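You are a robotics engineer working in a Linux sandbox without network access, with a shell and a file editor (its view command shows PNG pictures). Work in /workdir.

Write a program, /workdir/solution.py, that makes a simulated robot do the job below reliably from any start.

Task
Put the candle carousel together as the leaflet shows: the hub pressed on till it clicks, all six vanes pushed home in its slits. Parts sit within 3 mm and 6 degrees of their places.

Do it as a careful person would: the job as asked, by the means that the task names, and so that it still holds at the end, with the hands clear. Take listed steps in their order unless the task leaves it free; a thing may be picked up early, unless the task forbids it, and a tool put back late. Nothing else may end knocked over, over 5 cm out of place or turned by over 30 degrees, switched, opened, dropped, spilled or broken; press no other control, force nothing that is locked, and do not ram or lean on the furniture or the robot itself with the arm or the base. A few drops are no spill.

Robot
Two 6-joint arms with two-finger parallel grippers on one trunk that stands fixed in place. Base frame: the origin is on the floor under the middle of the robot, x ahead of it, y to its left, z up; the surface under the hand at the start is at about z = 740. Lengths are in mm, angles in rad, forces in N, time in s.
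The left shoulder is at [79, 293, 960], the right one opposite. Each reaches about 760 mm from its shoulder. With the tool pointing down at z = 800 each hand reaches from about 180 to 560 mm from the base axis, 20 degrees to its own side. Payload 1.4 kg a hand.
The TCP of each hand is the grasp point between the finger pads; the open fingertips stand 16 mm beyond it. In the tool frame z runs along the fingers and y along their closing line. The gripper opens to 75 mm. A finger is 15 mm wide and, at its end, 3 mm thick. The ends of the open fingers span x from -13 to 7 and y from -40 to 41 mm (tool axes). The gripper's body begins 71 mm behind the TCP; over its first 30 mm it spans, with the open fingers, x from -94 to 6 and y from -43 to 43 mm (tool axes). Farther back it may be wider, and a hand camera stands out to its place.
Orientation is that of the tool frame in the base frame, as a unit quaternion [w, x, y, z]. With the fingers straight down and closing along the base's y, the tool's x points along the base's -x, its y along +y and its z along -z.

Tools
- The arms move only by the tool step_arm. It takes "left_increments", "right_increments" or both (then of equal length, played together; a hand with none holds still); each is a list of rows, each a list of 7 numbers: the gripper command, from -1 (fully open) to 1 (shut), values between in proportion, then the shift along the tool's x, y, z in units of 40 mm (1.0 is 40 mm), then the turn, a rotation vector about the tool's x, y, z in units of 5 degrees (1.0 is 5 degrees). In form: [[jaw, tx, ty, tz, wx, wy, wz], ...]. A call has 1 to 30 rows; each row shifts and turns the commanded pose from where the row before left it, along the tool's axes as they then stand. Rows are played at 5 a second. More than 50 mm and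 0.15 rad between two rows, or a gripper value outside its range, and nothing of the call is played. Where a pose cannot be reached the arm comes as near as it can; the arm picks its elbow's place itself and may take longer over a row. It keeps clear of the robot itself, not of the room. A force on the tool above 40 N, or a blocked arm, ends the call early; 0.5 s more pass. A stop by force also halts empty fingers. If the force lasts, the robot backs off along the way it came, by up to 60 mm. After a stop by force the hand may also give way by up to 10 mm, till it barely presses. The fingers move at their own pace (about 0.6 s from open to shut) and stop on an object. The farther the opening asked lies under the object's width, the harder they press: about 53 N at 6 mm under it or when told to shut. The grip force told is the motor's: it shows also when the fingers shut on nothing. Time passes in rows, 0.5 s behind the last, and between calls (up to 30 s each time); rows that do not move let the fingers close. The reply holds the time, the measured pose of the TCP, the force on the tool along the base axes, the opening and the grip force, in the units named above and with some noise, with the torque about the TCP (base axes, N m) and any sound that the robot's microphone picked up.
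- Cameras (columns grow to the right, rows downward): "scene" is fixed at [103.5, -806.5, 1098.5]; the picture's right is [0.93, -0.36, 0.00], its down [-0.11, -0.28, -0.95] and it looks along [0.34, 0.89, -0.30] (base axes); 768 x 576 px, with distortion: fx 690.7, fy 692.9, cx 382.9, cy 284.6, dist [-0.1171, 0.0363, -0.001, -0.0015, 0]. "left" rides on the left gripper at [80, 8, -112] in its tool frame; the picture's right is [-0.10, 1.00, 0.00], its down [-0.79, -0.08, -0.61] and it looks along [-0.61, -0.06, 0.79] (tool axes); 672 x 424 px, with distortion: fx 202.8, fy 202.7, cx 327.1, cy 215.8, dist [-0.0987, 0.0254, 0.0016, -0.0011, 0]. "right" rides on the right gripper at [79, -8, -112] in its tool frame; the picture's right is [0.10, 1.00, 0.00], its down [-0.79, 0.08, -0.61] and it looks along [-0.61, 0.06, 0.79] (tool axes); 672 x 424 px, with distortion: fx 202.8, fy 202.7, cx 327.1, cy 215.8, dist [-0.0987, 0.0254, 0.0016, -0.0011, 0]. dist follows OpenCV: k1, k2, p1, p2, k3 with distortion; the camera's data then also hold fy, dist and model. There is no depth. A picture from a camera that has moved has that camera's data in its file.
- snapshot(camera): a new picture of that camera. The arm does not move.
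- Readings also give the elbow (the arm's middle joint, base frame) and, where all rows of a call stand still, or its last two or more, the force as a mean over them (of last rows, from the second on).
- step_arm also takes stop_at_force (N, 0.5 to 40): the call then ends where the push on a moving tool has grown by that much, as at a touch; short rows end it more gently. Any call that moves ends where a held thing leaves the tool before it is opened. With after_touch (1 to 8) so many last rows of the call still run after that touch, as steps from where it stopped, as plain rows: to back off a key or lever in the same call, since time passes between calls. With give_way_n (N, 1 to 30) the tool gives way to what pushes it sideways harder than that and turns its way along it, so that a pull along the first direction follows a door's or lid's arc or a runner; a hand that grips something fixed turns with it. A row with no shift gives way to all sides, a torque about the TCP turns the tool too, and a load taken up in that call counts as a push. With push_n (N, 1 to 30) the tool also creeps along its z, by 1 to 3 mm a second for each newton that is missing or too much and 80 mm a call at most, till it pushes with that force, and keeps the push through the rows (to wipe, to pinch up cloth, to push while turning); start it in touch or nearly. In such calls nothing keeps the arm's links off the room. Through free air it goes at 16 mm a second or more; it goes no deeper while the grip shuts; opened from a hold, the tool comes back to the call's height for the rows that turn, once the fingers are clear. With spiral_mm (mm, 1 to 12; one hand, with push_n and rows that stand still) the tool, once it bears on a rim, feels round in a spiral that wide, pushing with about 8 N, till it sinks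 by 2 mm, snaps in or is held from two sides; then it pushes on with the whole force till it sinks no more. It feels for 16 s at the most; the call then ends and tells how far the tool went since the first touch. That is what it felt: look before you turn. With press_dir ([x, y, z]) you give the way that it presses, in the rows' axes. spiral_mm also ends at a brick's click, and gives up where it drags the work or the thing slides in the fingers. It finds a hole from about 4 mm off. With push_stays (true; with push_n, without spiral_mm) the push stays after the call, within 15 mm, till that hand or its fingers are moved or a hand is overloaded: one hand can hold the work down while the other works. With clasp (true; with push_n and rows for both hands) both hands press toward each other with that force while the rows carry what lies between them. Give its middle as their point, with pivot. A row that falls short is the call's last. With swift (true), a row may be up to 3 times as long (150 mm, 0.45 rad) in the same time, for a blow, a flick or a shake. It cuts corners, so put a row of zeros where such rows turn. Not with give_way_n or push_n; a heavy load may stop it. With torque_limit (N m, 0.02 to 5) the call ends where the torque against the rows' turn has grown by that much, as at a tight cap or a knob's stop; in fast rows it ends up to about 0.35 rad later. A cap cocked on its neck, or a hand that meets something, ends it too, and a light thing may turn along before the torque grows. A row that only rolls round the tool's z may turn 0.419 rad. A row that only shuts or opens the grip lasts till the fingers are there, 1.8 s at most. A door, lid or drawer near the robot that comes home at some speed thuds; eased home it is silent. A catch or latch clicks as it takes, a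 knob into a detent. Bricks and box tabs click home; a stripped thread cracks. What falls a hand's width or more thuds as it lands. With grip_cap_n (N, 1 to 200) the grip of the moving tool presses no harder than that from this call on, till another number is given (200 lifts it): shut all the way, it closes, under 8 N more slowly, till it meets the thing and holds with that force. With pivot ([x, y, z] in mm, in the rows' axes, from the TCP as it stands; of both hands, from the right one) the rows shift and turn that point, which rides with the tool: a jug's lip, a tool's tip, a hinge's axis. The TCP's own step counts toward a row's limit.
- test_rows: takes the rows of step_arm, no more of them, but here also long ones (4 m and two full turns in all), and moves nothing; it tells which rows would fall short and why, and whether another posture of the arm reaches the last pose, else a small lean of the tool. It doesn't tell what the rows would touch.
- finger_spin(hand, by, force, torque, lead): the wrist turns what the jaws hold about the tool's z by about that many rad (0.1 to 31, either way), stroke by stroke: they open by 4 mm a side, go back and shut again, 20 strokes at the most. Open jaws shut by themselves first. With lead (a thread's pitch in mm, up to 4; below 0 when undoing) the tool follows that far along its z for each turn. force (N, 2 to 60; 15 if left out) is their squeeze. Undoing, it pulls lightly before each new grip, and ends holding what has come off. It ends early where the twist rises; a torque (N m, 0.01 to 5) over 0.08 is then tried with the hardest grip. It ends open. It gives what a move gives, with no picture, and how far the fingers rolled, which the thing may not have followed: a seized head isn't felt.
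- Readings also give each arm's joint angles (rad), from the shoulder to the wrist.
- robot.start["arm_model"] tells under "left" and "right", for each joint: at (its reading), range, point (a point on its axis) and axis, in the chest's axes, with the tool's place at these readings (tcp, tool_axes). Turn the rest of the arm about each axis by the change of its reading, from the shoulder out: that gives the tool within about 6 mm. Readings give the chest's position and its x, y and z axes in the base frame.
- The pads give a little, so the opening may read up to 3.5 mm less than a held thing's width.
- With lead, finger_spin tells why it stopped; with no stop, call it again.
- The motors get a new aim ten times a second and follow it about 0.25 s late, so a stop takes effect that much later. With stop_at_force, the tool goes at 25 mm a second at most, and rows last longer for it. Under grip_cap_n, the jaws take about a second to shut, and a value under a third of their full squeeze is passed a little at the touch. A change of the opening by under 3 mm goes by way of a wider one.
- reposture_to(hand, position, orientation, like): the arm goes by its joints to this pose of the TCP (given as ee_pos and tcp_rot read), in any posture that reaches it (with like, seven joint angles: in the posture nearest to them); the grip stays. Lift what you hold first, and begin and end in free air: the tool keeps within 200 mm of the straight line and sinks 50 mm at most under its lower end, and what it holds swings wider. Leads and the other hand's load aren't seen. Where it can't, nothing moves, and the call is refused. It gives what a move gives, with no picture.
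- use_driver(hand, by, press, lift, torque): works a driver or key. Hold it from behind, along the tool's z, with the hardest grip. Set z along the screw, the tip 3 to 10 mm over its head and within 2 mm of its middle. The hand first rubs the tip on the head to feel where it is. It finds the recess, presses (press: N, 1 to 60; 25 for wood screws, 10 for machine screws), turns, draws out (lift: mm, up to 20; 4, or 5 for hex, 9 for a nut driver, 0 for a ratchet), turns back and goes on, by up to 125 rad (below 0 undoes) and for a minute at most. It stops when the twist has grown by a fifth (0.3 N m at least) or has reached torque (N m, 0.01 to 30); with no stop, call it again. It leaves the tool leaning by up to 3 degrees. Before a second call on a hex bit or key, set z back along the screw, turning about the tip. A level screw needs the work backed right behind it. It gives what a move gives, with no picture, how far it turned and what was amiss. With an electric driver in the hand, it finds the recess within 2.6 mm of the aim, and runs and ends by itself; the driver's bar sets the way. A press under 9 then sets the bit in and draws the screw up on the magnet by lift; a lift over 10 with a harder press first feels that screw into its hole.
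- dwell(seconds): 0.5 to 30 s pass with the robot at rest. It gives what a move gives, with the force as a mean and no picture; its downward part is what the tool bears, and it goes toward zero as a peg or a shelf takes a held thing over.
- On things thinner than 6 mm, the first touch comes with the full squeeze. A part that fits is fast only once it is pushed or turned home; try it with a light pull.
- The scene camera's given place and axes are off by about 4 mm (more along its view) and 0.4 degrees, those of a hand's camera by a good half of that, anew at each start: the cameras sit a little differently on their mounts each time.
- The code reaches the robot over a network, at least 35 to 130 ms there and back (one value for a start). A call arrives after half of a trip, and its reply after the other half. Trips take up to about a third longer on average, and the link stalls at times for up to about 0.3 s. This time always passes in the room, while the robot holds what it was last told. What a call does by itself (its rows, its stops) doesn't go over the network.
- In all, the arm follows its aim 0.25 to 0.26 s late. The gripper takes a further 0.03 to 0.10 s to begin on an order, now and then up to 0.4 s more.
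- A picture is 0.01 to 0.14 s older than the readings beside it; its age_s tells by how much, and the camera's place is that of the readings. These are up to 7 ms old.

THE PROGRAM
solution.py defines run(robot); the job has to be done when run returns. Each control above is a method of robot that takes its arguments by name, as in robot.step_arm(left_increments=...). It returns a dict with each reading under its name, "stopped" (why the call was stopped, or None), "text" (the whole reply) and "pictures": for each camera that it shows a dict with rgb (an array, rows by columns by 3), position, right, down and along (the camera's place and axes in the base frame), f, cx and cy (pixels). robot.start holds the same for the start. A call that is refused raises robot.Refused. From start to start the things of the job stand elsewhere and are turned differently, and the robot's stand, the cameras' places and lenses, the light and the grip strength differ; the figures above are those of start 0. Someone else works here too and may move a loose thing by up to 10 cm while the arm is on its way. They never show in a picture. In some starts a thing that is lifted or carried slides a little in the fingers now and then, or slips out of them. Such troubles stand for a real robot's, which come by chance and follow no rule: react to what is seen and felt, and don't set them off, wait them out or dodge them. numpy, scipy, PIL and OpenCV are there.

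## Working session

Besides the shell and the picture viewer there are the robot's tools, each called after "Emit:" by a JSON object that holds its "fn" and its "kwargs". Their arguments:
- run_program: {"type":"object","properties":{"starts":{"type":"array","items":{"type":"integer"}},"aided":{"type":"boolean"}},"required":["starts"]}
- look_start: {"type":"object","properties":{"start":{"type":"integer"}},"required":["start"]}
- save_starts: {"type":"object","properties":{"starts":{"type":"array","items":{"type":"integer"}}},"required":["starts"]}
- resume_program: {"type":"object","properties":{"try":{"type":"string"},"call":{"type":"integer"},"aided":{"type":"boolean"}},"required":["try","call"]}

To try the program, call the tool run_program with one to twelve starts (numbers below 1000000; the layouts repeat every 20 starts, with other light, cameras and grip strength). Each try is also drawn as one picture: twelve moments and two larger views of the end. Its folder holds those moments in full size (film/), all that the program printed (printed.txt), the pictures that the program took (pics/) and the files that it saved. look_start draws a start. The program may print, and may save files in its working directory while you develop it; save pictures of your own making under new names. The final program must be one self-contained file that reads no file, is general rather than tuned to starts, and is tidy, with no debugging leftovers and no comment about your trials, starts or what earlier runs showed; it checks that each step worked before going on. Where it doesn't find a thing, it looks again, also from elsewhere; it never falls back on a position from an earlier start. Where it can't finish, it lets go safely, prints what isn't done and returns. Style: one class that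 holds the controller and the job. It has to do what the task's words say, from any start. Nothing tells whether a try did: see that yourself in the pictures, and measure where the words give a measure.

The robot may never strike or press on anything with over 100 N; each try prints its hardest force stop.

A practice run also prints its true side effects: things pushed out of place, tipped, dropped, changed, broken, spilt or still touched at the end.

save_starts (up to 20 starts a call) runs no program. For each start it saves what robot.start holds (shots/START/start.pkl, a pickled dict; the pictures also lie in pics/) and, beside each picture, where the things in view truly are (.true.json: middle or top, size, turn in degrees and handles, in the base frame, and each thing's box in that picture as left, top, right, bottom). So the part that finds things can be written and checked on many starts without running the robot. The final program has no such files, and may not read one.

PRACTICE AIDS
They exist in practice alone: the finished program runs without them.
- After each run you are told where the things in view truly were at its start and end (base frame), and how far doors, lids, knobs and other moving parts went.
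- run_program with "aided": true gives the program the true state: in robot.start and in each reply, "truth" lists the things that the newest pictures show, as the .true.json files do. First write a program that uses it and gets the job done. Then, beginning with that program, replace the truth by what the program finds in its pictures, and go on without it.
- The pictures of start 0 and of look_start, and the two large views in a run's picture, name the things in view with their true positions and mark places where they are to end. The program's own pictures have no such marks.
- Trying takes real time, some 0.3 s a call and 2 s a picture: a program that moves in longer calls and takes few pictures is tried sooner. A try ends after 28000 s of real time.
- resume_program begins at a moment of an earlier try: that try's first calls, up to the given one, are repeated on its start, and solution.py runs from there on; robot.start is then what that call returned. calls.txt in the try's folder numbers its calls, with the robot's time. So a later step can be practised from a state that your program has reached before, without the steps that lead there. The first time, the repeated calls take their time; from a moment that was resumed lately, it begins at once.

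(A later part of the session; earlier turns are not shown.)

Emit:
{"fn": "run_program", "kwargs": {"starts": [202,203,204,205,206,207,208,209,210,211], "aided": false}}

```text
start 202: the program ran to its end; ended at 1128 s after 856 calls; force stops 0; side effects: none; picture: runs/027_start202/film.png
truly, at the start (base frame, mm): carousel base middle [429.0, 68.0, 758.0], turned -79.0 degrees; tree spindle middle [500.0, 349.0, 834.0], turned -96.0 degrees; carousel arch middle [575.0, 301.0, 824.0], turned -96.0 degrees; finial middle [390.0, 265.0, 773.0], turned -96.0 degrees; small candle middle [402.0, 380.0, 780.0], turned -96.0 degrees; small candle middle [396.0, 323.0, 780.0], turned -96.0 degrees; carousel vane middle [383.0, -172.0, 762.0], turned -115.0 degrees; carousel vane middle [332.0, -267.0, 762.0], turned -118.0 degrees; carousel vane middle [439.0, -200.0, 762.0], turned -117.0 degrees; carousel vane middle [392.0, -297.0, 762.0], turned -114.0 degrees; carousel vane middle [494.0, -229.0, 762.0], turned -119.0 degrees; carousel vane middle [447.0, -326.0, 762.0], turned -116.0 degrees; slotted hub middle [475.0, 261.0, 774.0], turned -96.0 degrees; carousel parts block middle [481.0, 311.0, 751.0], turned -96.0 degrees; vane rest middle [413.0, -251.0, 750.0], turned -117.0 degrees; candle carousel leaflet middle [749.0, 94.0, 873.0], turned -83.0 degrees
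truly, at the end (base frame, mm): carousel base middle [429.0, 68.0, 758.0], turned -79.0 degrees; tree spindle middle [429.0, 68.0, 835.0], turned -161.0 degrees; carousel arch middle [429.0, 68.0, 824.0], turned -79.0 degrees; finial middle [430.0, 68.0, 946.0], turned -116.0 degrees; small candle middle [366.0, 56.0, 794.0], turned -129.0 degrees; small candle middle [491.0, 80.0, 794.0], turned 121.0 degrees; carousel vane middle [421.0, 14.0, 921.0], turned -98.0 degrees; carousel vane middle [439.0, 120.0, 921.0], turned 82.0 degrees; carousel vane middle [380.0, 50.0, 921.0], turned -159.0 degrees; carousel vane middle [480.0, 86.0, 920.0], turned 20.0 degrees; carousel vane middle [389.0, 102.0, 921.0], turned 141.0 degrees; carousel vane middle [471.0, 34.0, 920.0], turned -39.0 degrees; slotted hub middle [430.0, 68.0, 923.0], turned -161.0 degrees; vane rest middle [414.0, -251.0, 750.0], turned -117.0 degrees; carousel parts block middle [480.0, 311.0, 751.0], turned -96.0 degrees
The carousel is together.

start 203: the program ran to its end; ended at 1096 s after 830 calls; force stops 0; side effects: none; picture: runs/027_start203/film.png
truly, at the start (base frame, mm): carousel base middle [449.0, 48.0, 758.0], turned -81.0 degrees; tree spindle middle [393.0, 324.0, 834.0], turned -80.0 degrees; carousel arch middle [479.0, 299.0, 824.0], turned -80.0 degrees; finial middle [312.0, 212.0, 773.0], turned -80.0 degrees; small candle middle [291.0, 325.0, 780.0], turned -80.0 degrees; small candle middle [301.0, 269.0, 780.0], turned -80.0 degrees; carousel vane middle [414.0, -162.0, 762.0], turned -102.0 degrees; carousel vane middle [385.0, -266.0, 762.0], turned -105.0 degrees; carousel vane middle [474.0, -177.0, 762.0], turned -104.0 degrees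; carousel vane middle [450.0, -282.0, 762.0], turned -101.0 degrees; carousel vane middle [535.0, -193.0, 762.0], turned -106.0 degrees; carousel vane middle [510.0, -298.0, 762.0], turned -103.0 degrees; slotted hub middle [394.0, 233.0, 774.0], turned -80.0 degrees; carousel parts block middle [385.0, 282.0, 751.0], turned -80.0 degrees; vane rest middle [460.0, -232.0, 750.0], turned -104.0 degrees
truly, at the end (base frame, mm): carousel base middle [449.0, 48.0, 758.0], turned -81.0 degrees; tree spindle middle [449.0, 48.0, 835.0], turned -109.0 degrees; carousel arch middle [449.0, 48.0, 824.0], turned -81.0 degrees; finial middle [448.0, 47.0, 946.0], turned -78.0 degrees; small candle middle [386.0, 38.0, 794.0], turned 170.0 degrees; small candle middle [512.0, 58.0, 794.0], turned -115.0 degrees; carousel vane middle [434.0, -4.0, 921.0], turned -105.0 degrees; carousel vane middle [463.0, 98.0, 922.0], turned 75.0 degrees; carousel vane middle [397.0, 36.0, 920.0], turned -167.0 degrees; carousel vane middle [501.0, 58.0, 920.0], turned 12.0 degrees; carousel vane middle [413.0, 86.0, 920.0], turned 133.0 degrees; carousel vane middle [484.0, 8.0, 920.0], turned -47.0 degrees; slotted hub middle [449.0, 47.0, 923.0], turned -108.0 degrees; carousel parts block middle [385.0, 282.0, 751.0], turned -80.0 degrees; vane rest middle [461.0, -232.0, 750.0], turned -105.0 degrees
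The carousel is together.

start 204: the program ran to its end; ended at 1021 s after 758 calls; force stops 0; side effects: none; picture: runs/027_start204/film.png
truly, at the start (base frame, mm): carousel base middle [442.0, 80.0, 758.0], turned -90.0 degrees; tree spindle middle [428.0, 332.0, 834.0], turned -96.0 degrees; carousel arch middle [503.0, 285.0, 824.0], turned -96.0 degrees; finial middle [319.0, 248.0, 773.0], turned -96.0 degrees; small candle middle [330.0, 362.0, 780.0], turned -96.0 degrees; small candle middle [325.0, 306.0, 780.0], turned -96.0 degrees; carousel vane middle [363.0, -82.0, 762.0], turned -98.0 degrees; carousel vane middle [343.0, -188.0, 762.0], turned -101.0 degrees; carousel vane middle [425.0, -92.0, 762.0], turned -100.0 degrees; carousel vane middle [409.0, -199.0, 762.0], turned -97.0 degrees; carousel vane middle [487.0, -103.0, 762.0], turned -102.0 degrees; carousel vane middle [471.0, -209.0, 762.0], turned -99.0 degrees; slotted hub middle [404.0, 244.0, 774.0], turned -96.0 degrees; carousel parts block middle [409.0, 294.0, 751.0], turned -96.0 degrees; vane rest middle [416.0, -148.0, 750.0], turned -100.0 degrees; candle carousel leaflet middle [756.0, 108.0, 873.0], turned -96.0 degrees
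truly, at the end (base frame, mm): carousel base middle [442.0, 80.0, 758.0], turned -90.0 degrees; tree spindle middle [442.0, 80.0, 835.0], turned -167.0 degrees; carousel arch middle [442.0, 80.0, 824.0], turned 90.0 degrees; finial middle [442.0, 80.0, 946.0], turned -122.0 degrees; small candle middle [378.0, 80.0, 794.0], turned 111.0 degrees; small candle middle [506.0, 81.0, 794.0], turned -144.0 degrees; carousel vane middle [427.0, 29.0, 920.0], turned -106.0 degrees; carousel vane middle [457.0, 131.0, 921.0], turned 76.0 degrees; carousel vane middle [391.0, 68.0, 921.0], turned -165.0 degrees; carousel vane middle [494.0, 92.0, 920.0], turned 14.0 degrees; carousel vane middle [406.0, 119.0, 920.0], turned 134.0 degrees; carousel vane middle [480.0, 43.0, 921.0], turned -44.0 degrees; slotted hub middle [442.0, 80.0, 923.0], turned -167.0 degrees; carousel parts block middle [409.0, 294.0, 751.0], turned -96.0 degrees; vane rest middle [416.0, -148.0, 750.0], turned -100.0 degrees
The carousel is together.

start 205: the program ran to its end; ended at 443 s after 339 calls; force stops 0; side effects: none; picture: runs/027_start205/film.png
truly, at the start (base frame, mm): carousel base middle [398.0, 73.0, 758.0], turned -129.0 degrees; tree spindle middle [442.0, 361.0, 834.0], turned -79.0 degrees; carousel arch middle [528.0, 337.0, 824.0], turned -79.0 degrees; finial middle [361.0, 249.0, 773.0], turned -79.0 degrees; small candle middle [340.0, 363.0, 780.0], turned -79.0 degrees; small candle middle [350.0, 306.0, 780.0], turned -79.0 degrees; carousel vane middle [468.0, -126.0, 762.0], turned -97.0 degrees; carousel vane middle [449.0, -232.0, 762.0], turned -100.0 degrees; carousel vane middle [530.0, -136.0, 762.0], turned -99.0 degrees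; carousel vane middle [515.0, -243.0, 762.0], turned -96.0 degrees; carousel vane middle [592.0, -145.0, 762.0], turned -101.0 degrees; carousel vane middle [577.0, -252.0, 762.0], turned -98.0 degrees; slotted hub middle [444.0, 270.0, 774.0], turned -79.0 degrees; carousel parts block middle [434.0, 319.0, 751.0], turned -79.0 degrees; vane rest middle [521.0, -191.0, 750.0], turned -99.0 degrees
truly, at the end (base frame, mm): carousel base middle [398.0, 73.0, 758.0], turned -129.0 degrees; tree spindle middle [398.0, 73.0, 835.0], turned -142.0 degrees; carousel arch middle [398.0, 73.0, 824.0], turned 51.0 degrees; finial middle [361.0, 249.0, 773.0], turned -79.0 degrees; small candle middle [348.0, 112.0, 794.0], turned -123.0 degrees; small candle middle [448.0, 33.0, 794.0], turned 0.0 degrees; carousel vane middle [356.0, 40.0, 919.0], turned -143.0 degrees; carousel vane middle [449.0, -232.0, 762.0], turned -100.0 degrees; carousel vane middle [530.0, -136.0, 762.0], turned -99.0 degrees; carousel vane middle [515.0, -243.0, 762.0], turned -96.0 degrees; carousel vane middle [592.0, -145.0, 762.0], turned -101.0 degrees; carousel vane middle [577.0, -252.0, 762.0], turned -98.0 degrees; slotted hub middle [398.0, 73.0, 923.0], turned -141.0 degrees; carousel parts block middle [434.0, 319.0, 751.0], turned -79.0 degrees; vane rest middle [521.0, -191.0, 750.0], turned -99.0 degrees; candle carousel leaflet middle [758.0, 111.0, 873.0], turned -91.0 degrees
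Looking again: the right hand cannot reach that far.
Looking again: a move was stopped: out of reach.
Looking again: a move was stopped: out of reach.
Looking again: a move was stopped: out of reach.
Looking again: a move was stopped: out of reach.
Looking again: a move was stopped: out of reach.
Looking again: a move was stopped: out of reach.
Looking again: a move was stopped: out of reach.
Looking again: a move was stopped: out of reach.
Looking again: a move was stopped: out of reach.
Looking again: a move was stopped: out of reach.
Looking again: a move was stopped: out of reach.
Looking again: a move was stopped: out of reach.
Leaving: a move was stopped: out of reach.
Leaving: a move was stopped: out of reach.
Not done: vane 1, vane 2, vane 3, vane 4, vane 5, vane 6, levelling, finial.

start 206: the program ran to its end; ended at 1080 s after 806 calls; force stops 0; side effects: none; picture: runs/027_start206/film.png
truly, at the start (base frame, mm): carousel base middle [426.0, 52.0, 758.0], turned -85.0 degrees; tree spindle middle [464.0, 325.0, 834.0], turned -81.0 degrees; carousel arch middle [549.0, 299.0, 824.0], turned -81.0 degrees; finial middle [380.0, 215.0, 773.0], turned -81.0 degrees; small candle middle [362.0, 329.0, 780.0], turned -81.0 degrees; small candle middle [371.0, 273.0, 780.0], turned -81.0 degrees; carousel vane middle [382.0, -140.0, 762.0], turned -95.0 degrees; carousel vane middle [367.0, -247.0, 762.0], turned -98.0 degrees; carousel vane middle [444.0, -147.0, 762.0], turned -97.0 degrees; carousel vane middle [433.0, -255.0, 762.0], turned -94.0 degrees; carousel vane middle [506.0, -155.0, 762.0], turned -99.0 degrees; carousel vane middle [496.0, -262.0, 762.0], turned -96.0 degrees; slotted hub middle [463.0, 234.0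, 774.0], turned -81.0 degrees; carousel parts block middle [455.0, 284.0, 751.0], turned -81.0 degrees; vane rest middle [437.0, -203.0, 750.0], turned -97.0 degrees
truly, at the end (base frame, mm): carousel base middle [426.0, 53.0, 758.0], turned -85.0 degrees; tree spindle middle [426.0, 53.0, 835.0], turned -107.0 degrees; carousel arch middle [426.0, 53.0, 824.0], turned -85.0 degrees; finial middle [427.0, 54.0, 946.0], turned -92.0 degrees; small candle middle [362.0, 47.0, 794.0], turned 1.0 degrees; small candle middle [489.0, 58.0, 794.0], turned -144.0 degrees; carousel vane middle [413.0, 2.0, 922.0], turned -103.0 degrees; carousel vane middle [440.0, 105.0, 921.0], turned 77.0 degrees; carousel vane middle [375.0, 41.0, 920.0], turned -166.0 degrees; carousel vane middle [479.0, 65.0, 919.0], turned 12.0 degrees; carousel vane middle [390.0, 92.0, 920.0], turned 135.0 degrees; carousel vane middle [464.0, 15.0, 921.0], turned -45.0 degrees; slotted hub middle [427.0, 54.0, 923.0], turned -107.0 degrees; carousel parts block middle [455.0, 284.0, 751.0], turned -81.0 degrees; vane rest middle [438.0, -203.0, 750.0], turned -97.0 degrees
The carousel is together.

start 207: the program ran to its end; ended at 1167 s after 818 calls; force stops 0; side effects: none; picture: runs/027_start207/film.png
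truly, at the start (base frame, mm): carousel base middle [445.0, 57.0, 758.0], turned -100.0 degrees; tree spindle middle [466.0, 341.0, 834.0], turned -76.0 degrees; carousel arch middle [553.0, 322.0, 824.0], turned -76.0 degrees; finial middle [391.0, 225.0, 773.0], turned -76.0 degrees; small candle middle [364.0, 337.0, 780.0], turned -76.0 degrees; small candle middle [377.0, 282.0, 780.0], turned -76.0 degrees; carousel vane middle [360.0, -199.0, 762.0], turned -58.0 degrees; carousel vane middle [412.0, -294.0, 762.0], turned -61.0 degrees; carousel vane middle [414.0, -168.0, 762.0], turned -60.0 degrees; carousel vane middle [470.0, -260.0, 762.0], turned -57.0 degrees; carousel vane middle [468.0, -136.0, 762.0], turned -62.0 degrees; carousel vane middle [524.0, -228.0, 762.0], turned -59.0 degrees; slotted hub middle [472.0, 250.0, 774.0], turned -76.0 degrees; carousel parts block middle [461.0, 299.0, 751.0], turned -76.0 degrees; vane rest middle [442.0, -216.0, 750.0], turned -60.0 degrees
truly, at the end (base frame, mm): carousel base middle [445.0, 56.0, 758.0], turned -100.0 degrees; tree spindle middle [446.0, 56.0, 835.0], turned -106.0 degrees; carousel arch middle [446.0, 56.0, 824.0], turned -100.0 degrees; finial middle [446.0, 56.0, 946.0], turned -90.0 degrees; small candle middle [382.0, 67.0, 794.0], turned -99.0 degrees; small candle middle [508.0, 45.0, 794.0], turned -145.0 degrees; carousel vane middle [434.0, 4.0, 921.0], turned -101.0 degrees; carousel vane middle [458.0, 108.0, 921.0], turned 78.0 degrees; carousel vane middle [395.0, 42.0, 920.0], turned -164.0 degrees; carousel vane middle [498.0, 70.0, 920.0], turned 16.0 degrees; carousel vane middle [409.0, 94.0, 920.0], turned 136.0 degrees; carousel vane middle [484.0, 19.0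, 920.0], turned -44.0 degrees; slotted hub middle [446.0, 56.0, 923.0], turned -105.0 degrees; carousel parts block middle [461.0, 299.0, 751.0], turned -76.0 degrees; vane rest middle [442.0, -216.0, 750.0], turned -60.0 degrees
Looking again: the hub is not where it was.
The carousel is together.

start 208: the program ran to its end; ended at 973 s after 691 calls; force stops 0; side effects: none; picture: runs/027_start208/film.png
truly, at the start (base frame, mm): carousel base middle [402.0, 20.0, 758.0], turned -102.0 degrees; tree spindle middle [434.0, 331.0, 834.0], turned -70.0 degrees; carousel arch middle [522.0, 321.0, 824.0], turned -70.0 degrees; finial middle [371.0, 208.0, 773.0], turned -70.0 degrees; small candle middle [333.0, 317.0, 780.0], turned -70.0 degrees; small candle middle [352.0, 263.0, 780.0], turned -70.0 degrees; carousel vane middle [391.0, -172.0, 762.0], turned -110.0 degrees; carousel vane middle [348.0, -272.0, 762.0], turned -113.0 degrees; carousel vane middle [449.0, -196.0, 762.0], turned -112.0 degrees; carousel vane middle [410.0, -297.0, 762.0], turned -109.0 degrees; carousel vane middle [507.0, -219.0, 762.0], turned -114.0 degrees; carousel vane middle [468.0, -320.0, 762.0], turned -111.0 degrees; slotted hub middle [450.0, 242.0, 774.0], turned -70.0 degrees; carousel parts block middle [433.0, 289.0, 751.0], turned -70.0 degrees; vane rest middle [428.0, -248.0, 750.0], turned -112.0 degrees; candle carousel leaflet middle [735.0, -2.0, 873.0], turned -83.0 degrees
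truly, at the end (base frame, mm): carousel base middle [402.0, 20.0, 758.0], turned -102.0 degrees; tree spindle middle [402.0, 20.0, 835.0], turned -108.0 degrees; carousel arch middle [402.0, 20.0, 824.0], turned -102.0 degrees; finial middle [402.0, 21.0, 946.0], turned -93.0 degrees; small candle middle [340.0, 33.0, 794.0], turned -72.0 degrees; small candle middle [465.0, 7.0, 794.0], turned -143.0 degrees; carousel vane middle [387.0, -30.0, 921.0], turned -105.0 degrees; carousel vane middle [416.0, 72.0, 921.0], turned 76.0 degrees; carousel vane middle [350.0, 8.0, 920.0], turned -166.0 degrees; carousel vane middle [453.0, 32.0, 920.0], turned 13.0 degrees; carousel vane middle [366.0, 60.0, 920.0], turned 133.0 degrees; carousel vane middle [438.0, -18.0, 921.0], turned -45.0 degrees; slotted hub middle [402.0, 21.0, 923.0], turned -48.0 degrees; carousel parts block middle [433.0, 289.0, 751.0], turned -70.0 degrees; vane rest middle [428.0, -248.0, 750.0], turned -112.0 degrees
The carousel is together.

start 209: the program ran to its end; ended at 999 s after 713 calls; force stops 0; side effects: none; picture: runs/027_start209/film.png
truly, at the start (base frame, mm): carousel base middle [391.0, 34.0, 758.0], turned -100.0 degrees; tree spindle middle [404.0, 350.0, 834.0], turned -57.0 degrees; carousel arch middle [493.0, 361.0, 824.0], turned -57.0 degrees; finial middle [372.0, 216.0, 773.0], turned -57.0 degrees; small candle middle [309.0, 312.0, 780.0], turned -57.0 degrees; small candle middle [340.0, 265.0, 780.0], turned -57.0 degrees; carousel vane middle [407.0, -181.0, 762.0], turned -95.0 degrees; carousel vane middle [391.0, -288.0, 762.0], turned -98.0 degrees; carousel vane middle [469.0, -189.0, 762.0], turned -97.0 degrees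; carousel vane middle [457.0, -297.0, 762.0], turned -94.0 degrees; carousel vane middle [531.0, -197.0, 762.0], turned -99.0 degrees; carousel vane middle [519.0, -305.0, 762.0], turned -96.0 degrees; slotted hub middle [441.0, 267.0, 774.0], turned -57.0 degrees; carousel parts block middle [413.0, 309.0, 751.0], turned -57.0 degrees; vane rest middle [462.0, -245.0, 750.0], turned -97.0 degrees; candle carousel leaflet middle [702.0, 166.0, 873.0], turned -93.0 degrees
truly, at the end (base frame, mm): carousel base middle [391.0, 34.0, 758.0], turned -100.0 degrees; tree spindle middle [392.0, 35.0, 835.0], turned -104.0 degrees; carousel arch middle [392.0, 35.0, 824.0], turned -100.0 degrees; finial middle [392.0, 35.0, 946.0], turned -91.0 degrees; small candle middle [328.0, 45.0, 794.0], turned -50.0 degrees; small candle middle [454.0, 22.0, 794.0], turned -121.0 degrees; carousel vane middle [379.0, -16.0, 921.0], turned -103.0 degrees; carousel vane middle [404.0, 87.0, 921.0], turned 78.0 degrees; carousel vane middle [341.0, 21.0, 921.0], turned -164.0 degrees; carousel vane middle [443.0, 49.0, 920.0], turned 16.0 degrees; carousel vane middle [354.0, 73.0, 920.0], turned 136.0 degrees; carousel vane middle [430.0, -2.0, 921.0], turned -43.0 degrees; slotted hub middle [392.0, 35.0, 923.0], turned -105.0 degrees; carousel parts block middle [413.0, 308.0, 751.0], turned -57.0 degrees; vane rest middle [462.0, -245.0, 750.0], turned -97.0 degrees
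The carousel is together.

start 210: the program ran to its end; ended at 1126 s after 860 calls; force stops 0; side effects: none; picture: runs/027_start210/film.png
truly, at the start (base frame, mm): carousel base middle [464.0, 46.0, 758.0], turned -80.0 degrees; tree spindle middle [517.0, 333.0, 834.0], turned -106.0 degrees; carousel arch middle [583.0, 273.0, 824.0], turned -106.0 degrees; finial middle [395.0, 269.0, 773.0], turned -106.0 degrees; small candle middle [426.0, 379.0, 780.0], turned -106.0 degrees; small candle middle [410.0, 325.0, 780.0], turned -106.0 degrees; carousel vane middle [306.0, -152.0, 762.0], turned -104.0 degrees; carousel vane middle [275.0, -256.0, 762.0], turned -107.0 degrees; carousel vane middle [367.0, -169.0, 762.0], turned -106.0 degrees; carousel vane middle [340.0, -274.0, 762.0], turned -103.0 degrees; carousel vane middle [427.0, -186.0, 762.0], turned -108.0 degrees; carousel vane middle [400.0, -291.0, 762.0], turned -105.0 degrees; slotted hub middle [478.0, 250.0, 774.0], turned -106.0 degrees; vane rest middle [351.0, -223.0, 750.0], turned -106.0 degrees; carousel parts block middle [491.0, 299.0, 751.0], turned -106.0 degrees; candle carousel leaflet middle [706.0, -81.0, 873.0], turned -90.0 degrees
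truly, at the end (base frame, mm): carousel base middle [464.0, 46.0, 758.0], turned -80.0 degrees; tree spindle middle [464.0, 46.0, 835.0], turned -167.0 degrees; carousel arch middle [464.0, 46.0, 824.0], turned -80.0 degrees; finial middle [465.0, 46.0, 946.0], turned -137.0 degrees; small candle middle [401.0, 34.0, 794.0], turned 121.0 degrees; small candle middle [527.0, 57.0, 794.0], turned 170.0 degrees; carousel vane middle [450.0, -5.0, 921.0], turned -104.0 degrees; carousel vane middle [480.0, 97.0, 920.0], turned 74.0 degrees; carousel vane middle [413.0, 34.0, 920.0], turned -166.0 degrees; carousel vane middle [516.0, 58.0, 920.0], turned 14.0 degrees; carousel vane middle [428.0, 85.0, 920.0], turned 134.0 degrees; carousel vane middle [501.0, 8.0, 920.0], turned -46.0 degrees; slotted hub middle [465.0, 46.0, 923.0], turned -107.0 degrees; vane rest middle [353.0, -223.0, 750.0], turned -106.0 degrees; carousel parts block middle [491.0, 299.0, 751.0], turned -106.0 degrees
The carousel is together.

start 211: the program ran to its end; ended at 1064 s after 728 calls; force stops 0; side effects: none; picture: runs/027_start211/film.png
truly, at the start (base frame, mm): carousel base middle [384.0, 45.0, 758.0], turned -92.0 degrees; tree spindle middle [454.0, 332.0, 834.0], turned -124.0 degrees; carousel arch middle [498.0, 255.0, 824.0], turned -124.0 degrees; finial middle [318.0, 309.0, 773.0], turned -124.0 degrees; small candle middle [382.0, 405.0, 780.0], turned -124.0 degrees; small candle middle [350.0, 357.0, 780.0], turned -124.0 degrees; carousel vane middle [326.0, -173.0, 762.0], turned -103.0 degrees; carousel vane middle [295.0, -277.0, 762.0], turned -106.0 degrees; carousel vane middle [386.0, -189.0, 762.0], turned -105.0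 degrees; carousel vane middle [360.0, -294.0, 762.0], turned -102.0 degrees; carousel vane middle [446.0, -205.0, 762.0], turned -107.0 degrees; carousel vane middle [420.0, -310.0, 762.0], turned -104.0 degrees; slotted hub middle [392.0, 266.0, 774.0], turned -124.0 degrees; carousel parts block middle [419.0, 308.0, 751.0], turned -124.0 degrees; vane rest middle [371.0, -244.0, 750.0], turned -105.0 degrees; candle carousel leaflet middle [746.0, 28.0, 873.0], turned -95.0 degrees
truly, at the end (base frame, mm): carousel base middle [384.0, 45.0, 758.0], turned -92.0 degrees; tree spindle middle [384.0, 45.0, 835.0], turned -167.0 degrees; carousel arch middle [384.0, 45.0, 824.0], turned 88.0 degrees; finial middle [384.0, 45.0, 946.0], turned -167.0 degrees; small candle middle [320.0, 46.0, 794.0], turned -152.0 degrees; small candle middle [448.0, 42.0, 794.0], turned 73.0 degrees; carousel vane middle [369.0, -6.0, 920.0], turned -105.0 degrees; carousel vane middle [397.0, 96.0, 921.0], turned 77.0 degrees; carousel vane middle [332.0, 33.0, 920.0], turned -166.0 degrees; carousel vane middle [435.0, 57.0, 920.0], turned 14.0 degrees; carousel vane middle [347.0, 83.0, 920.0], turned 134.0 degrees; carousel vane middle [420.0, 7.0, 920.0], turned -46.0 degrees; slotted hub middle [384.0, 45.0, 923.0], turned -106.0 degrees; vane rest middle [372.0, -243.0, 750.0], turned -105.0 degrees; carousel parts block middle [419.0, 308.0, 751.0], turned -124.0 degrees
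The carousel is together.
```

```bash
cd /workdir; ls runs/027_start205; tail -40 runs/027_start205/calls.txt | cut -c1-420; ls runs/027_start205/pics | tail -8
```

```text
calls.txt
film
film.png
pics
printed.txt
solution.py
300 407.3 s snapshot
301 407.6 s snapshot
302 409.2 s step_arm
303 410.1 s step_arm
304 411.1 s step_arm
305 412.0 s step_arm
306 413.0 s step_arm
307 414.0 s step_arm
308 414.9 s step_arm
309 415.9 s step_arm
310 416.0 s snapshot
311 416.2 s snapshot
312 417.6 s step_arm
313 418.6 s step_arm
314 419.5 s step_arm
315 420.4 s step_arm
316 421.4 s step_arm
317 421.5 s snapshot
318 421.8 s snapshot
319 423.2 s step_arm
320 424.1 s step_arm
321 424.9 s step_arm
322 426.2 s step_arm
323 427.7 s step_arm
324 430.1 s step_arm
325 431.3 s step_arm
326 432.2 s step_arm
327 433.5 s step_arm
328 434.3 s step_arm
329 435.2 s step_arm
330 436.0 s step_arm
331 436.8 s step_arm
332 437.6 s step_arm
333 438.4 s step_arm
334 439.2 s step_arm
335 440.1 s step_arm
336 440.8 s step_arm
337 441.7 s step_arm
338 442.4 s step_arm
339 443.3 s step_arm
348_right.json
348_right.png
349_left.json
349_left.png
355_right.json
355_right.png
356_left.json
356_left.png
```

View /workdir/runs/027_start205/film.png

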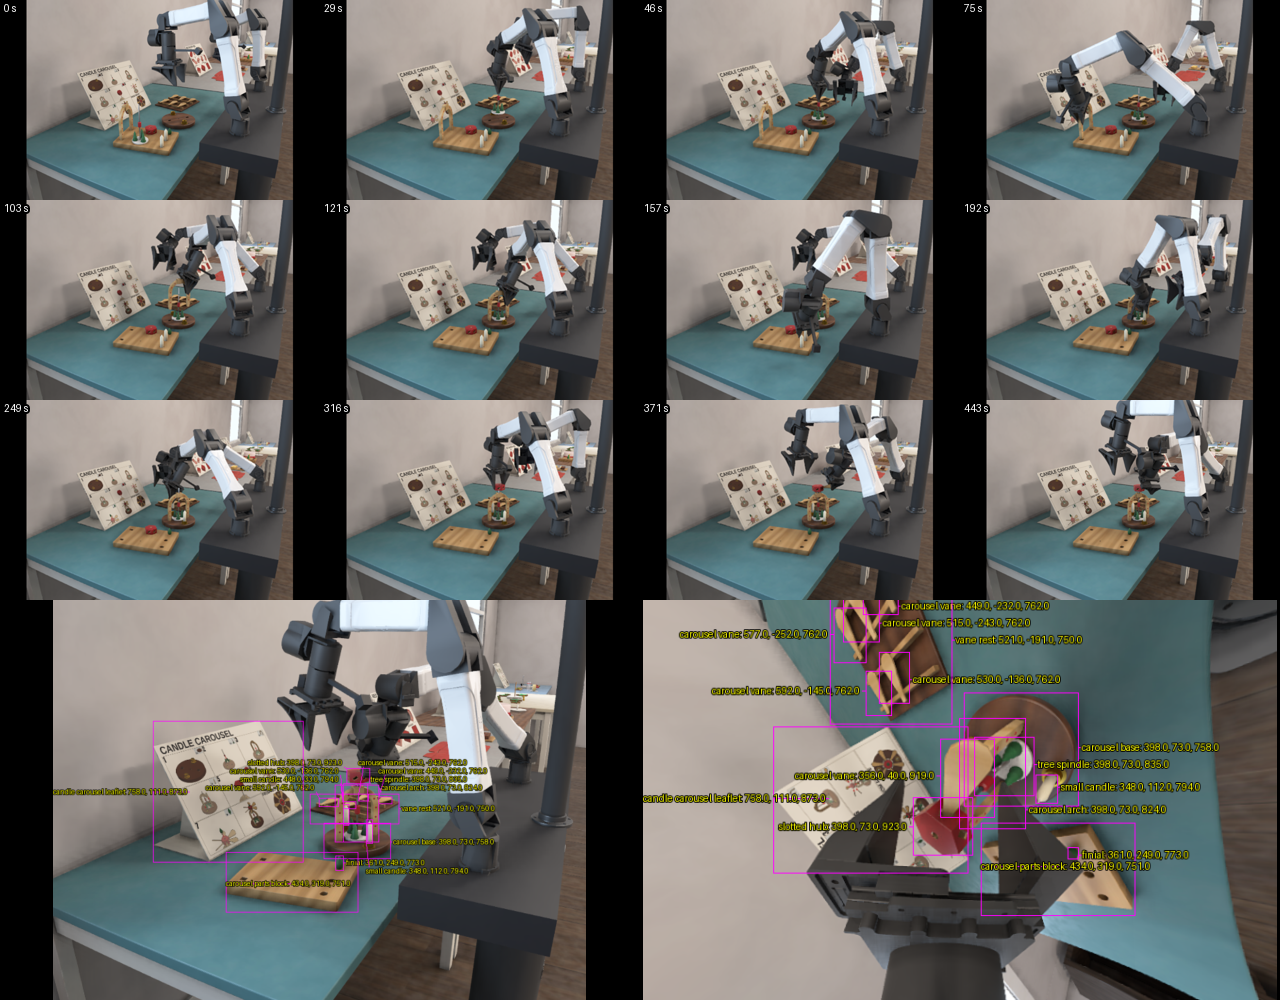

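```bash
cd /workdir; cat src/4_state.py; grep -n "def slack" -A8 src/1_geometry.py; grep -n "def inverse" -A25 src/1_geometry.py;  grep -n "def forward" -B14 -A14 src/1_geometry.py
```

```text
class Carousel:
    """The controller and the job."""

    def __init__(self, robot):
        self.robot, self.now, self.rng = robot, dict(robot.start), np.random.default_rng(0)
        self.forms = {name: shape(pieces, grain) for shapes, grain in ((kit_shapes(), 5), (robot_shapes(), 8))
                      for name, pieces in shapes.items()}
        self.room = [placed(shape(pieces, 300), np.eye(4), name) for name, pieces in room_shapes().items()]
        self.tree, self.mean, self.cov = {}, np.zeros(6 * len(FRAMES)), np.zeros((6 * len(FRAMES),) * 2)
        self.arms, self.seats, self.origins = {}, {}, {}
        self.done, self.missed, self.clicked = dict.fromkeys(STEPS, False), set(), False
        for side in SIDES:
            self.add_arm(side)
        for name, (holder, *point) in HOMES.items():
            kind = kind_of(name)
            self.hang(name, holder, at(*point) @ kind.stored, kind.play, inv(kind.stored))

    def add_arm(self, side):
        """An arm truly stands at its readings plus unknown joint offsets, shifted so as to be right mid-table."""
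        links = arm_links(self.now['arm_model'][side], np.array([0, 0, 960.]))
        self.arms[side] = SimpleNamespace(links=links, q=links.rest, command=links.rest, sag=np.zeros(6),
                                          jaw=-1., stopped_at=0)
        self.hang(side + ' shift', None, np.eye(4), (4, 4, 4, 0, 0, 0))
        self.hang(side + ' joints', side + ' shift', None, np.zeros(6))
        self.hang(side, side + ' joints', np.eye(4), WANDER)
        self.hang(side + ' camera', side, inv(links.tool) @ camera_pose(self.now['pictures'][side]),
                  (2, 2, 2, .25, .25, .25))
        _, points, axes = forward(links, links.rest)
        effect = np.zeros((len(self.mean), 6))
        effect[SPAN[side + ' joints']] = np.eye(6)
        effect[SPAN[side + ' shift']][:3] = -cross(axes, links.tool[:3, 3] - [0, 0, 80] - points).T
        self.cov += effect * np.radians([.7, 1, 1.2, 4, 3, 2]) ** 2 @ effect.T

    # The tree of frames and its filter

    def hang(self, name, parent, local, spread, about=np.eye(4)):
        """Makes a frame the child of another, with a fresh uncertainty."""
        self.tree[name] = parent, local
        self.mean[SPAN[name]] = self.cov[SPAN[name]] = self.cov[:, SPAN[name]] = 0
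        self.doubt(name, spread, about)

    def doubt(self, name, spread, about=np.eye(4)):
        """Adds to a frame's uncertainty: shifts along and turns about the axes of a pose in that frame."""
        effect = twists(about) * UNITS * spread
        self.cov[SPAN[name], SPAN[name]] += effect @ effect.T

    def rock(self, scale):
        """The arch and the rotor lean together, most easily across the arch; the rotor turns and its vanes have play."""
        effect = np.zeros((len(self.mean), 2))
        for name in ('spindle', 'arch'):
            effect[SPAN[name]] = twists(self.where('base', name) @ at(0, 0, 10))[:, 3:5] * np.radians([1.2, .7])
        self.cov += scale ** 2 * effect @ effect.T
        self.doubt('spindle', scale * np.array([.1, .1, .3, .3, .3, 3]))
        self.doubt('arch', scale * np.array([.2, .2, .7, .3, .3, .2]))
        for name in VANES:
            if self.tree[name][0] == 'hub':
                self.doubt(name, scale * np.array([.1, .1, .3, 2.5, 1.5, 2]), at(0, 0, 6))

    def loosen(self, name, scale=1):
        """Allows for the ways in which a thing can have moved unseen."""
        parent = self.tree[name][0]
        if parent in SIDES:
            self.doubt(name, scale * SLIDING, self.where(parent, name))
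        elif name in HOLDERS:
            self.doubt(name, scale * np.array([4, 4, 0, 0, 0, 3]))
        elif self.arched() and parent in ('base', 'spindle') and name in ('spindle', 'arch', 'hub'):
            self.rock(scale)
        else:
            self.doubt(name, scale * np.array([1.3, 1.3, 1.3, 2, 2, 2]))

    def arched(self):
        return self.tree['arch'][0] == self.tree['spindle'][0] == 'base'

    def settle(self, spin=0):
        """The loose arch and the rotor in it fall back nearly upright when nothing pushes them."""
        if self.arched():
            heading = bearing(self.where('spindle', 'base')[:3, 0]) + spin
            self.hang('spindle', 'base', pose(self.seats['spindle'][1][:3, 3]) @ rz(heading), (.2, .2, 0, 0, 0, 0))
            self.hang('arch', *self.seats['arch'], (.2, .2, 0, 0, 0, .2))
            self.rock(1)

    def belief(self):
        return dict(self.tree), self.mean.copy(), self.cov.copy()

    def revert(self, belief):
        self.tree, self.mean, self.cov = dict(belief[0]), belief[1].copy(), belief[2].copy()

    def lineage(self, name):
        """A frame and those it rides on; a holder that is not yet found ends the list without a None."""
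        return [name] + self.lineage(self.tree[name][0]) if name in self.tree else [name]

    def known(self):
        return [name for name in [*HOLDERS, *PARTS] if self.lineage(name)[-1] is None]

    def riders(self, frame):
        return [name for name in self.known() if frame in self.lineage(name)]

    def error(self, name):
        x = self.mean[SPAN[name]]
        return pose(x[:3], turn(x[3:]))

    def chain(self, name):
        """A frame's pose, and the twist that each number of the state gives it."""
        if name is None:
            return np.eye(4), np.zeros((6, len(self.mean)))
        (parent, local), span = self.tree[name], SPAN[name]
        T, effect = self.chain(parent)
        if local is None:
            arm = self.arms[name.split()[0]]
            tool, points, axes = forward(arm.links, arm.q + self.mean[span])
            effect[:, span] = np.c_[cross(apply(T, points), axes), axes].T
            return T @ tool, effect
        effect[:, span] = twists(T @ local @ pose(self.mean[span][:3]))
        return T @ local @ self.error(name), effect

    def where(self, name, frame=None):
        return inv(self.chain(frame)[0]) @ self.chain(name)[0]

    def limbs(self, side, q, opening):
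        """The bodies of an arm at given readings."""
        flange, points, axes = forward(self.arms[side].links, q + self.mean[SPAN[side + ' joints']])
        shift = self.error(side + ' shift')
        tool = shift @ flange @ self.error(side)
        poses = dict(finger=tool @ at(0, opening / 2, 0), thumb=tool @ at(0, -opening / 2, 0), palm=tool, lens=tool)
        for i, name in ((3, 'wrist'), (2, 'forearm'), (1, 'upper')):
            along = unit(points[i + 1] - points[i])
            poses[name] = shift @ pose(points[i], np.transpose([cross(axes[i], along), axes[i], along]))
        balls = dict(palm=guard(self.arms[side].links, q))
        return [placed(self.forms[name], T, side if i < 2 else side + ' arm', balls.get(name))
                for i, (name, T) in enumerate(poses.items())]

    def body(self, name, T):
        return placed(self.forms[name.split()[0]], T, name)

    def bodies(self):
        arms = [limb for side in SIDES for limb in self.limbs(side, self.arms[side].q, self.now[side + '_opening'])]
        return [self.body(name, self.where(name)) for name in self.known()] + self.room + arms

    def read_joints(self, side, q):
        """Takes new readings; what was learnt of the tool's small error fades as it moves away."""
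        arm, span = self.arms[side], SPAN[side]
        distance, angle = apart(forward(arm.links, arm.q)[0], forward(arm.links, q)[0])
        keep = np.exp(-(distance + 2.5 * angle) / 400)
        self.mean[span] *= keep
        self.cov[span] *= keep
        self.cov[:, span] *= keep
        self.doubt(side, WANDER * np.sqrt(1 - keep ** 2))
        arm.q = q

    # Seeing

    def snap(self, side):
        """Takes a picture. The axes that come with it tell the hand's turn more finely than the joints' readings do."""
        pic, arm = self.robot.snapshot(camera=side)['pictures'][side], self.arms[side]
        axes = (camera_pose(pic) @ inv(self.tree[side + ' camera'][1]))[:3, :3]
        q = inverse(arm.links, pose(self.now[side + '_ee_pos'], axes), arm.q)
        self.read_joints(side, arm.q if q is None else q)
        return self.prepare(pic, side)

    @staticmethod
    def prepare(pic, side):
        image = cv2.GaussianBlur(pic['rgb'].astype(np.float32), (0, 0), .6)
        return {**pic, 'camera': side + ' camera', 'image': image, 'shares': classify(image)}

    def image_motion(self, pic, frames, X):
        """How points that ride on frames move in a picture with each number of the state."""
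        camera, own = self.chain(pic['camera'])
        Q = apply(inv(camera), X)
        slope = np.stack([project(pic, Q + 1e-3 * e) - project(pic, Q) for e in np.eye(3)], -1) @ camera[:3, :3].T * 1e3
        slope = np.concatenate([slope, cross(X[:, None], slope)], -1)
        motion = np.zeros((len(X), 2, len(self.mean)))
        for name in set(frames):
            motion[frames == name] = slope[frames == name] @ (self.chain(name)[1] - own)
        return motion

    def edges(self, pic, names):
        """The named frames' edges in a picture, but for those in the deep shade between nearly shut fingers."""
        bodies = self.bodies()
        edge = outline(pic, self.where(pic['camera']), bodies, [i for i, b in enumerate(bodies) if b.frame in names])
        for side in SIDES:
            if self.held(side) and self.now[side + '_opening'] < 25:
                shaded = (np.abs(apply(inv(self.where(side)), edge.X) - [-15, 0, -30]) < [30, 12, 33]).all(1)
                edge = SimpleNamespace(**{key: values[~shaded | (edge.frame == side)] for key, values in vars(edge).items()})
        edge.motion = self.image_motion(pic, edge.frame, edge.X)
        edge.slope = np.einsum('nk,nks->ns', edge.normal, edge.motion)
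        edge.doubt = np.sqrt(np.abs(((edge.slope @ self.cov) * edge.slope).sum(1)))
        return edge

    def fit(self, pic, names):
        """Corrects the state by the named frames' edges. Tells for each how many points show and how they match."""
        prior, edge, identity = self.mean.copy(), self.edges(pic, names), np.eye(len(self.mean))
        if len(edge.X) >= 10 and np.percentile(edge.doubt, 85) > 2.5:
            values, vectors = np.linalg.eigh(self.cov)
            root = vectors * np.sqrt(values.clip(0))
            moves = edge.motion.reshape(-1, len(prior)) @ root
            modes = root @ np.linalg.eigh(moves.T @ moves)[1][:, -7:]
            self.mean += modes @ coarse_match(pic['shares'], edge, edge.motion @ modes, self.rng)
            edge = self.edges(pic, names)
        for last, scales in enumerate(((1, .8, .6, .5, .4), (.35, .25, .15, 0))):
            edge = self.edges(pic, names) if last else edge
            if len(edge.X) < 10:
                self.mean = prior
                return {}
            gates, start = np.minimum(1.3 * edge.doubt, 3), self.mean.copy()
            offsets, weights = steps_across(pic['image'], edge, np.ceil(2.5 * max(1, scales[0] * gates.max())))
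            _, which, counts = np.unique(edge.frame, return_inverse=True, return_counts=True)
            for scale in scales:
                gate, shift = np.maximum(scale * gates, .7), edge.slope @ (self.mean - start)
                odds = weights * np.exp(-.5 * ((offsets - shift[:, None]) / gate[:, None]) ** 2)
                seen = (odds * offsets).sum(1) / (odds.sum(1) + 1e-12)
                match = odds.sum(1) / (odds.sum(1) + .05)
                weighted = edge.slope.T * (match / (2 * gate ** 2 * (1 + counts[which] / 100)))
                after = np.linalg.solve(identity + self.cov @ weighted @ edge.slope, self.cov)
                self.mean = prior + after @ weighted @ (seen + edge.slope @ (start - prior))
        self.cov = (after + after.T) / 2
        telling = edge.sides[:, 0] != edge.sides[:, 1]
        return {name: ((telling & (edge.frame == name)).sum(), match[telling & (edge.frame == name)].mean())
                for name in set(edge.frame[telling])}

    @staticmethod
    def quality(matches):
        counts, scores = np.array([*matches.values(), (20, 0)]).T
        return counts @ scores / counts.sum()

    def study(self, pic):
        """Learns from a picture. Tells how well each thing that should show in it matches."""
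        before = self.belief()
        matches = self.fit(pic, self.known())
        if self.quality(matches) < MATCH:
            first = self.belief()
            self.revert(before)
            self.doubt(pic['camera'].split()[0], 6 * WANDER)
            wider, again = self.belief(), self.fit(pic, self.known())
            if self.quality(again) > self.quality(matches) + .2:
                before, matches = wider, again
            else:
                self.revert(first)
        scores = {name: score for name, (count, score) in matches.items() if count >= 15}
        if min(scores.values(), default=1) < MATCH:
            self.revert(before)
            self.fit(pic, [name for name in self.known() if scores.get(name, 1) >= MATCH])
        return scores

    def look(self, side, *needed):
        """Looks with a hand's camera. A needed thing that matches badly is sought close by."""
        pic = self.snap(side)
        scores = self.study(pic)
        for name in needed:
            if scores.get(name, 1) < MATCH + .1:
                before = self.belief()
                self.loosen(name, 3)
                riders = self.riders('spindle' if self.tree[name][0] == 'spindle' else name)
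                score = self.fit(pic, riders).get(name, (0, 0))[1]
                if score > max(scores[name] + .2, MATCH + .1):
                    scores[name] = score
                else:
                    self.revert(before)
                if scores[name] < MATCH - .1 and name != self.held(OPPOSITE[side]):
                    self.done[name] = False
                    self.missed.add(name)
                    raise Trouble(f'the {name} is not where it was')
        return scores

    def find(self, pic, name):
        """Searches a whole picture for a holder with all that it carries."""
        before, best = self.belief(), (.65, None)
        self.hang(name, None, at(0, 0, TABLE_TOP), np.zeros(6))
        group, eye = [self.body(rider, self.where(rider)) for rider in self.riders(name)], np.array([0, 0, 9000.])
        size = np.abs(group[0].form.skin).max(0) + 14
        rays = unit(np.c_[self.rng.uniform(-size, size, (6000, 3))[:, :2], np.full(6000, TABLE_TOP)] - eye)
        hit = cast(group, eye, rays)
        materials = np.where(hit.body < 0, TABLE, hit.material)
        probes = eye + rays * np.minimum(hit.depth, (TABLE_TOP - eye[2]) / rays[:, 2])[:, None]
        some = np.concatenate([np.flatnonzero(materials == m)[:int(1.5 * (materials == m).sum() ** .5)]
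                               for m in set(materials)])
        x, y, heading = scan(pic, self.where(pic['camera']), pic['shares'], probes[some], materials[some], self.rng)[0]
        for flip in (0, 90, 180, 270):
            self.revert(before)
            self.hang(name, None, at(x, y, TABLE_TOP) @ rz(heading + flip), (100, 100, 0, 0, 0, 30))
            corners = apply(self.where(name), box(-60, 60, -60, 60, 20, 20))
            pins = self.image_motion(pic, np.array([name] * 8), corners).reshape(16, -1)
            self.cov -= self.cov @ pins.T @ np.linalg.solve(pins @ self.cov @ pins.T + 150 * np.eye(16), pins @ self.cov)
            best = max(best, (self.quality(self.fit(pic, self.riders(name))), self.belief()), key=lambda b: b[0])
        self.revert(best[1] or before)
        return best[1] is not None

    def find_part(self, pic, name):
        """Searches a picture for a part that has fallen: a patch of its colour where the known things have none."""
        kind, camera, before, best = kind_of(name), self.where(pic['camera']), self.belief(), (.68, None)
        self.hang(name, 'astray', np.eye(4), np.zeros(6))
        shares, rays = pic['shares'][kind.colour, ::2, ::2], sight_lines(pic, 2) @ camera[:3, :3].T
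        hit = cast(self.bodies(), camera[:3, 3], rays)
        points, astray = camera[:3, 3] + rays * hit.depth[:, None], self.belief()
        explained = cv2.dilate(np.isin(hit.material, (kind.colour, HAND)).reshape(shares.shape).astype(np.uint8), None)
        near = (np.abs(points - [420, 0, 755]) < [220, 560, 25]).all(1).reshape(shares.shape)
        patches = cv2.connectedComponents(((shares > .5) & near & (explained == 0)).astype(np.uint8))[1].ravel()
        areas = np.bincount(patches, (patches > 0) * (2 * hit.depth / pic['f']) ** 2)
        for patch, lying, heading in product(np.argsort(-areas)[:3], kind.lying, range(0, 360, 30)):
            if areas[patch] > 60:
                self.revert(astray)
                spot = np.median(points[patches == patch], 0)
                self.hang(name, None, at(*spot) @ rz(heading) @ lying, (9, 9, 3, 4, 4, 12), inv(lying))
                count, score = self.fit(pic, [name]).get(name, (0, 0))
                best = max(best, (score * count / (count + 3), self.belief()), key=lambda b: b[0])
        self.revert(best[1] or before)
        return best[1] is not None

    def find_heading(self, pic):
        """Searches a picture for the way in which the rotor has turned."""
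        before, best = self.belief(), (0, self.belief())
        for spin in range(0, 360, 20):
            self.revert(before)
            self.settle(spin)
            self.doubt('spindle', (0, 0, 0, 0, 0, 7))
            merit = self.quality(self.fit(pic, self.riders('spindle'))) + .03 * np.cos(np.radians(spin))
            best = max(best, (merit, self.belief()), key=lambda b: b[0])
        self.revert(best[1])

145:def slack(links, q):
146-    """How far a posture is from the joints' ends (rad)."""
147-    return min((q - links.limits[:, 0]).min(), (links.limits[:, 1] - q).min())
148-
149-
150-def guard(links, q):
151-    """Balls (centre, radius) round an arm as it is read, out of which the robot keeps the other arm's."""
152-    tool, points, _ = forward(links, q)
153-    hand = apply(tool, [[-44, 0, -80], [-15, 0, -35], [0, 0, 0]])
131:def inverse(links, T, seed):
132-    """The joint angles near a seed that give a tool pose, or None."""
133-    q = np.array(seed, float)
134-    for _ in range(20):
135-        now, points, axes = forward(links, q)
136-        miss = np.hstack([T[:3, 3] - now[:3, 3], 200 * rotvec(T[:3, :3] @ now[:3, :3].T)])
137-        if np.abs(miss).max() < .01:
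138-            return q
139-        J = np.hstack([cross(axes, now[:3, 3] - points), 200 * axes]).T
140-        step = np.linalg.solve(J.T @ J + 20 * np.eye(6), J.T @ miss)
141-        q += step * min(1, .4 / np.abs(step).max())
142-    return None
143-
144-
145-def slack(links, q):
146-    """How far a posture is from the joints' ends (rad)."""
147-    return min((q - links.limits[:, 0]).min(), (links.limits[:, 1] - q).min())
148-
149-
150-def guard(links, q):
151-    """Balls (centre, radius) round an arm as it is read, out of which the robot keeps the other arm's."""
152-    tool, points, _ = forward(links, q)
153-    hand = apply(tool, [[-44, 0, -80], [-15, 0, -35], [0, 0, 0]])
154-    return np.c_[np.vstack([np.linspace(points[2], points[3], 4), points[4:], hand]), [66, 52, 44, 49, 69, 44, 62, 44, 19]]
155-
156-
105-
106-# Arm kinematics
107-
108-JOINTS = [0, 1, 3, 4, 5, 6]
109-
110-
111-def arm_links(model, chest):
112-    axes = unit(np.array(model['axis'])[JOINTS])
113-    return SimpleNamespace(rest=np.array(model['at'])[JOINTS], limits=np.array(model['range'])[JOINTS],
114-                           points=np.array(model['point'])[JOINTS] + chest, axes=axes,
115-                           skew=np.array([cross(np.eye(3), axis) for axis in axes]),
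116-                           tool=pose(np.array(model['tcp']) + chest, rotation(model['tool_axes'])))
117-
118-
119:def forward(links, q):
120-    """The tool's pose, and each joint's point and axis."""
121-    a = (q - links.rest)[:, None, None]
122-    turns = np.eye(3) + np.sin(a) * links.skew + (1 - np.cos(a)) * links.skew @ links.skew
123-    R, t, points, axes = np.eye(3), np.zeros(3), np.empty((6, 3)), np.empty((6, 3))
124-    for i in range(6):
125-        points[i], axes[i] = R @ links.points[i] + t, R @ links.axes[i]
126-        R = R @ turns[i]
127-        t = points[i] - R @ links.points[i]
128-    return pose(t, R) @ links.tool, points, axes
129-
130-
131-def inverse(links, T, seed):
132-    """The joint angles near a seed that give a tool pose, or None."""
133-    q = np.array(seed, float)
```

Emit:
{"fn": "save_starts", "kwargs": {"starts": [205]}}

```text
shots/205: start.pkl, pics/000_scene.true.json, pics/000_right.true.json, pics/000_left.true.json
```

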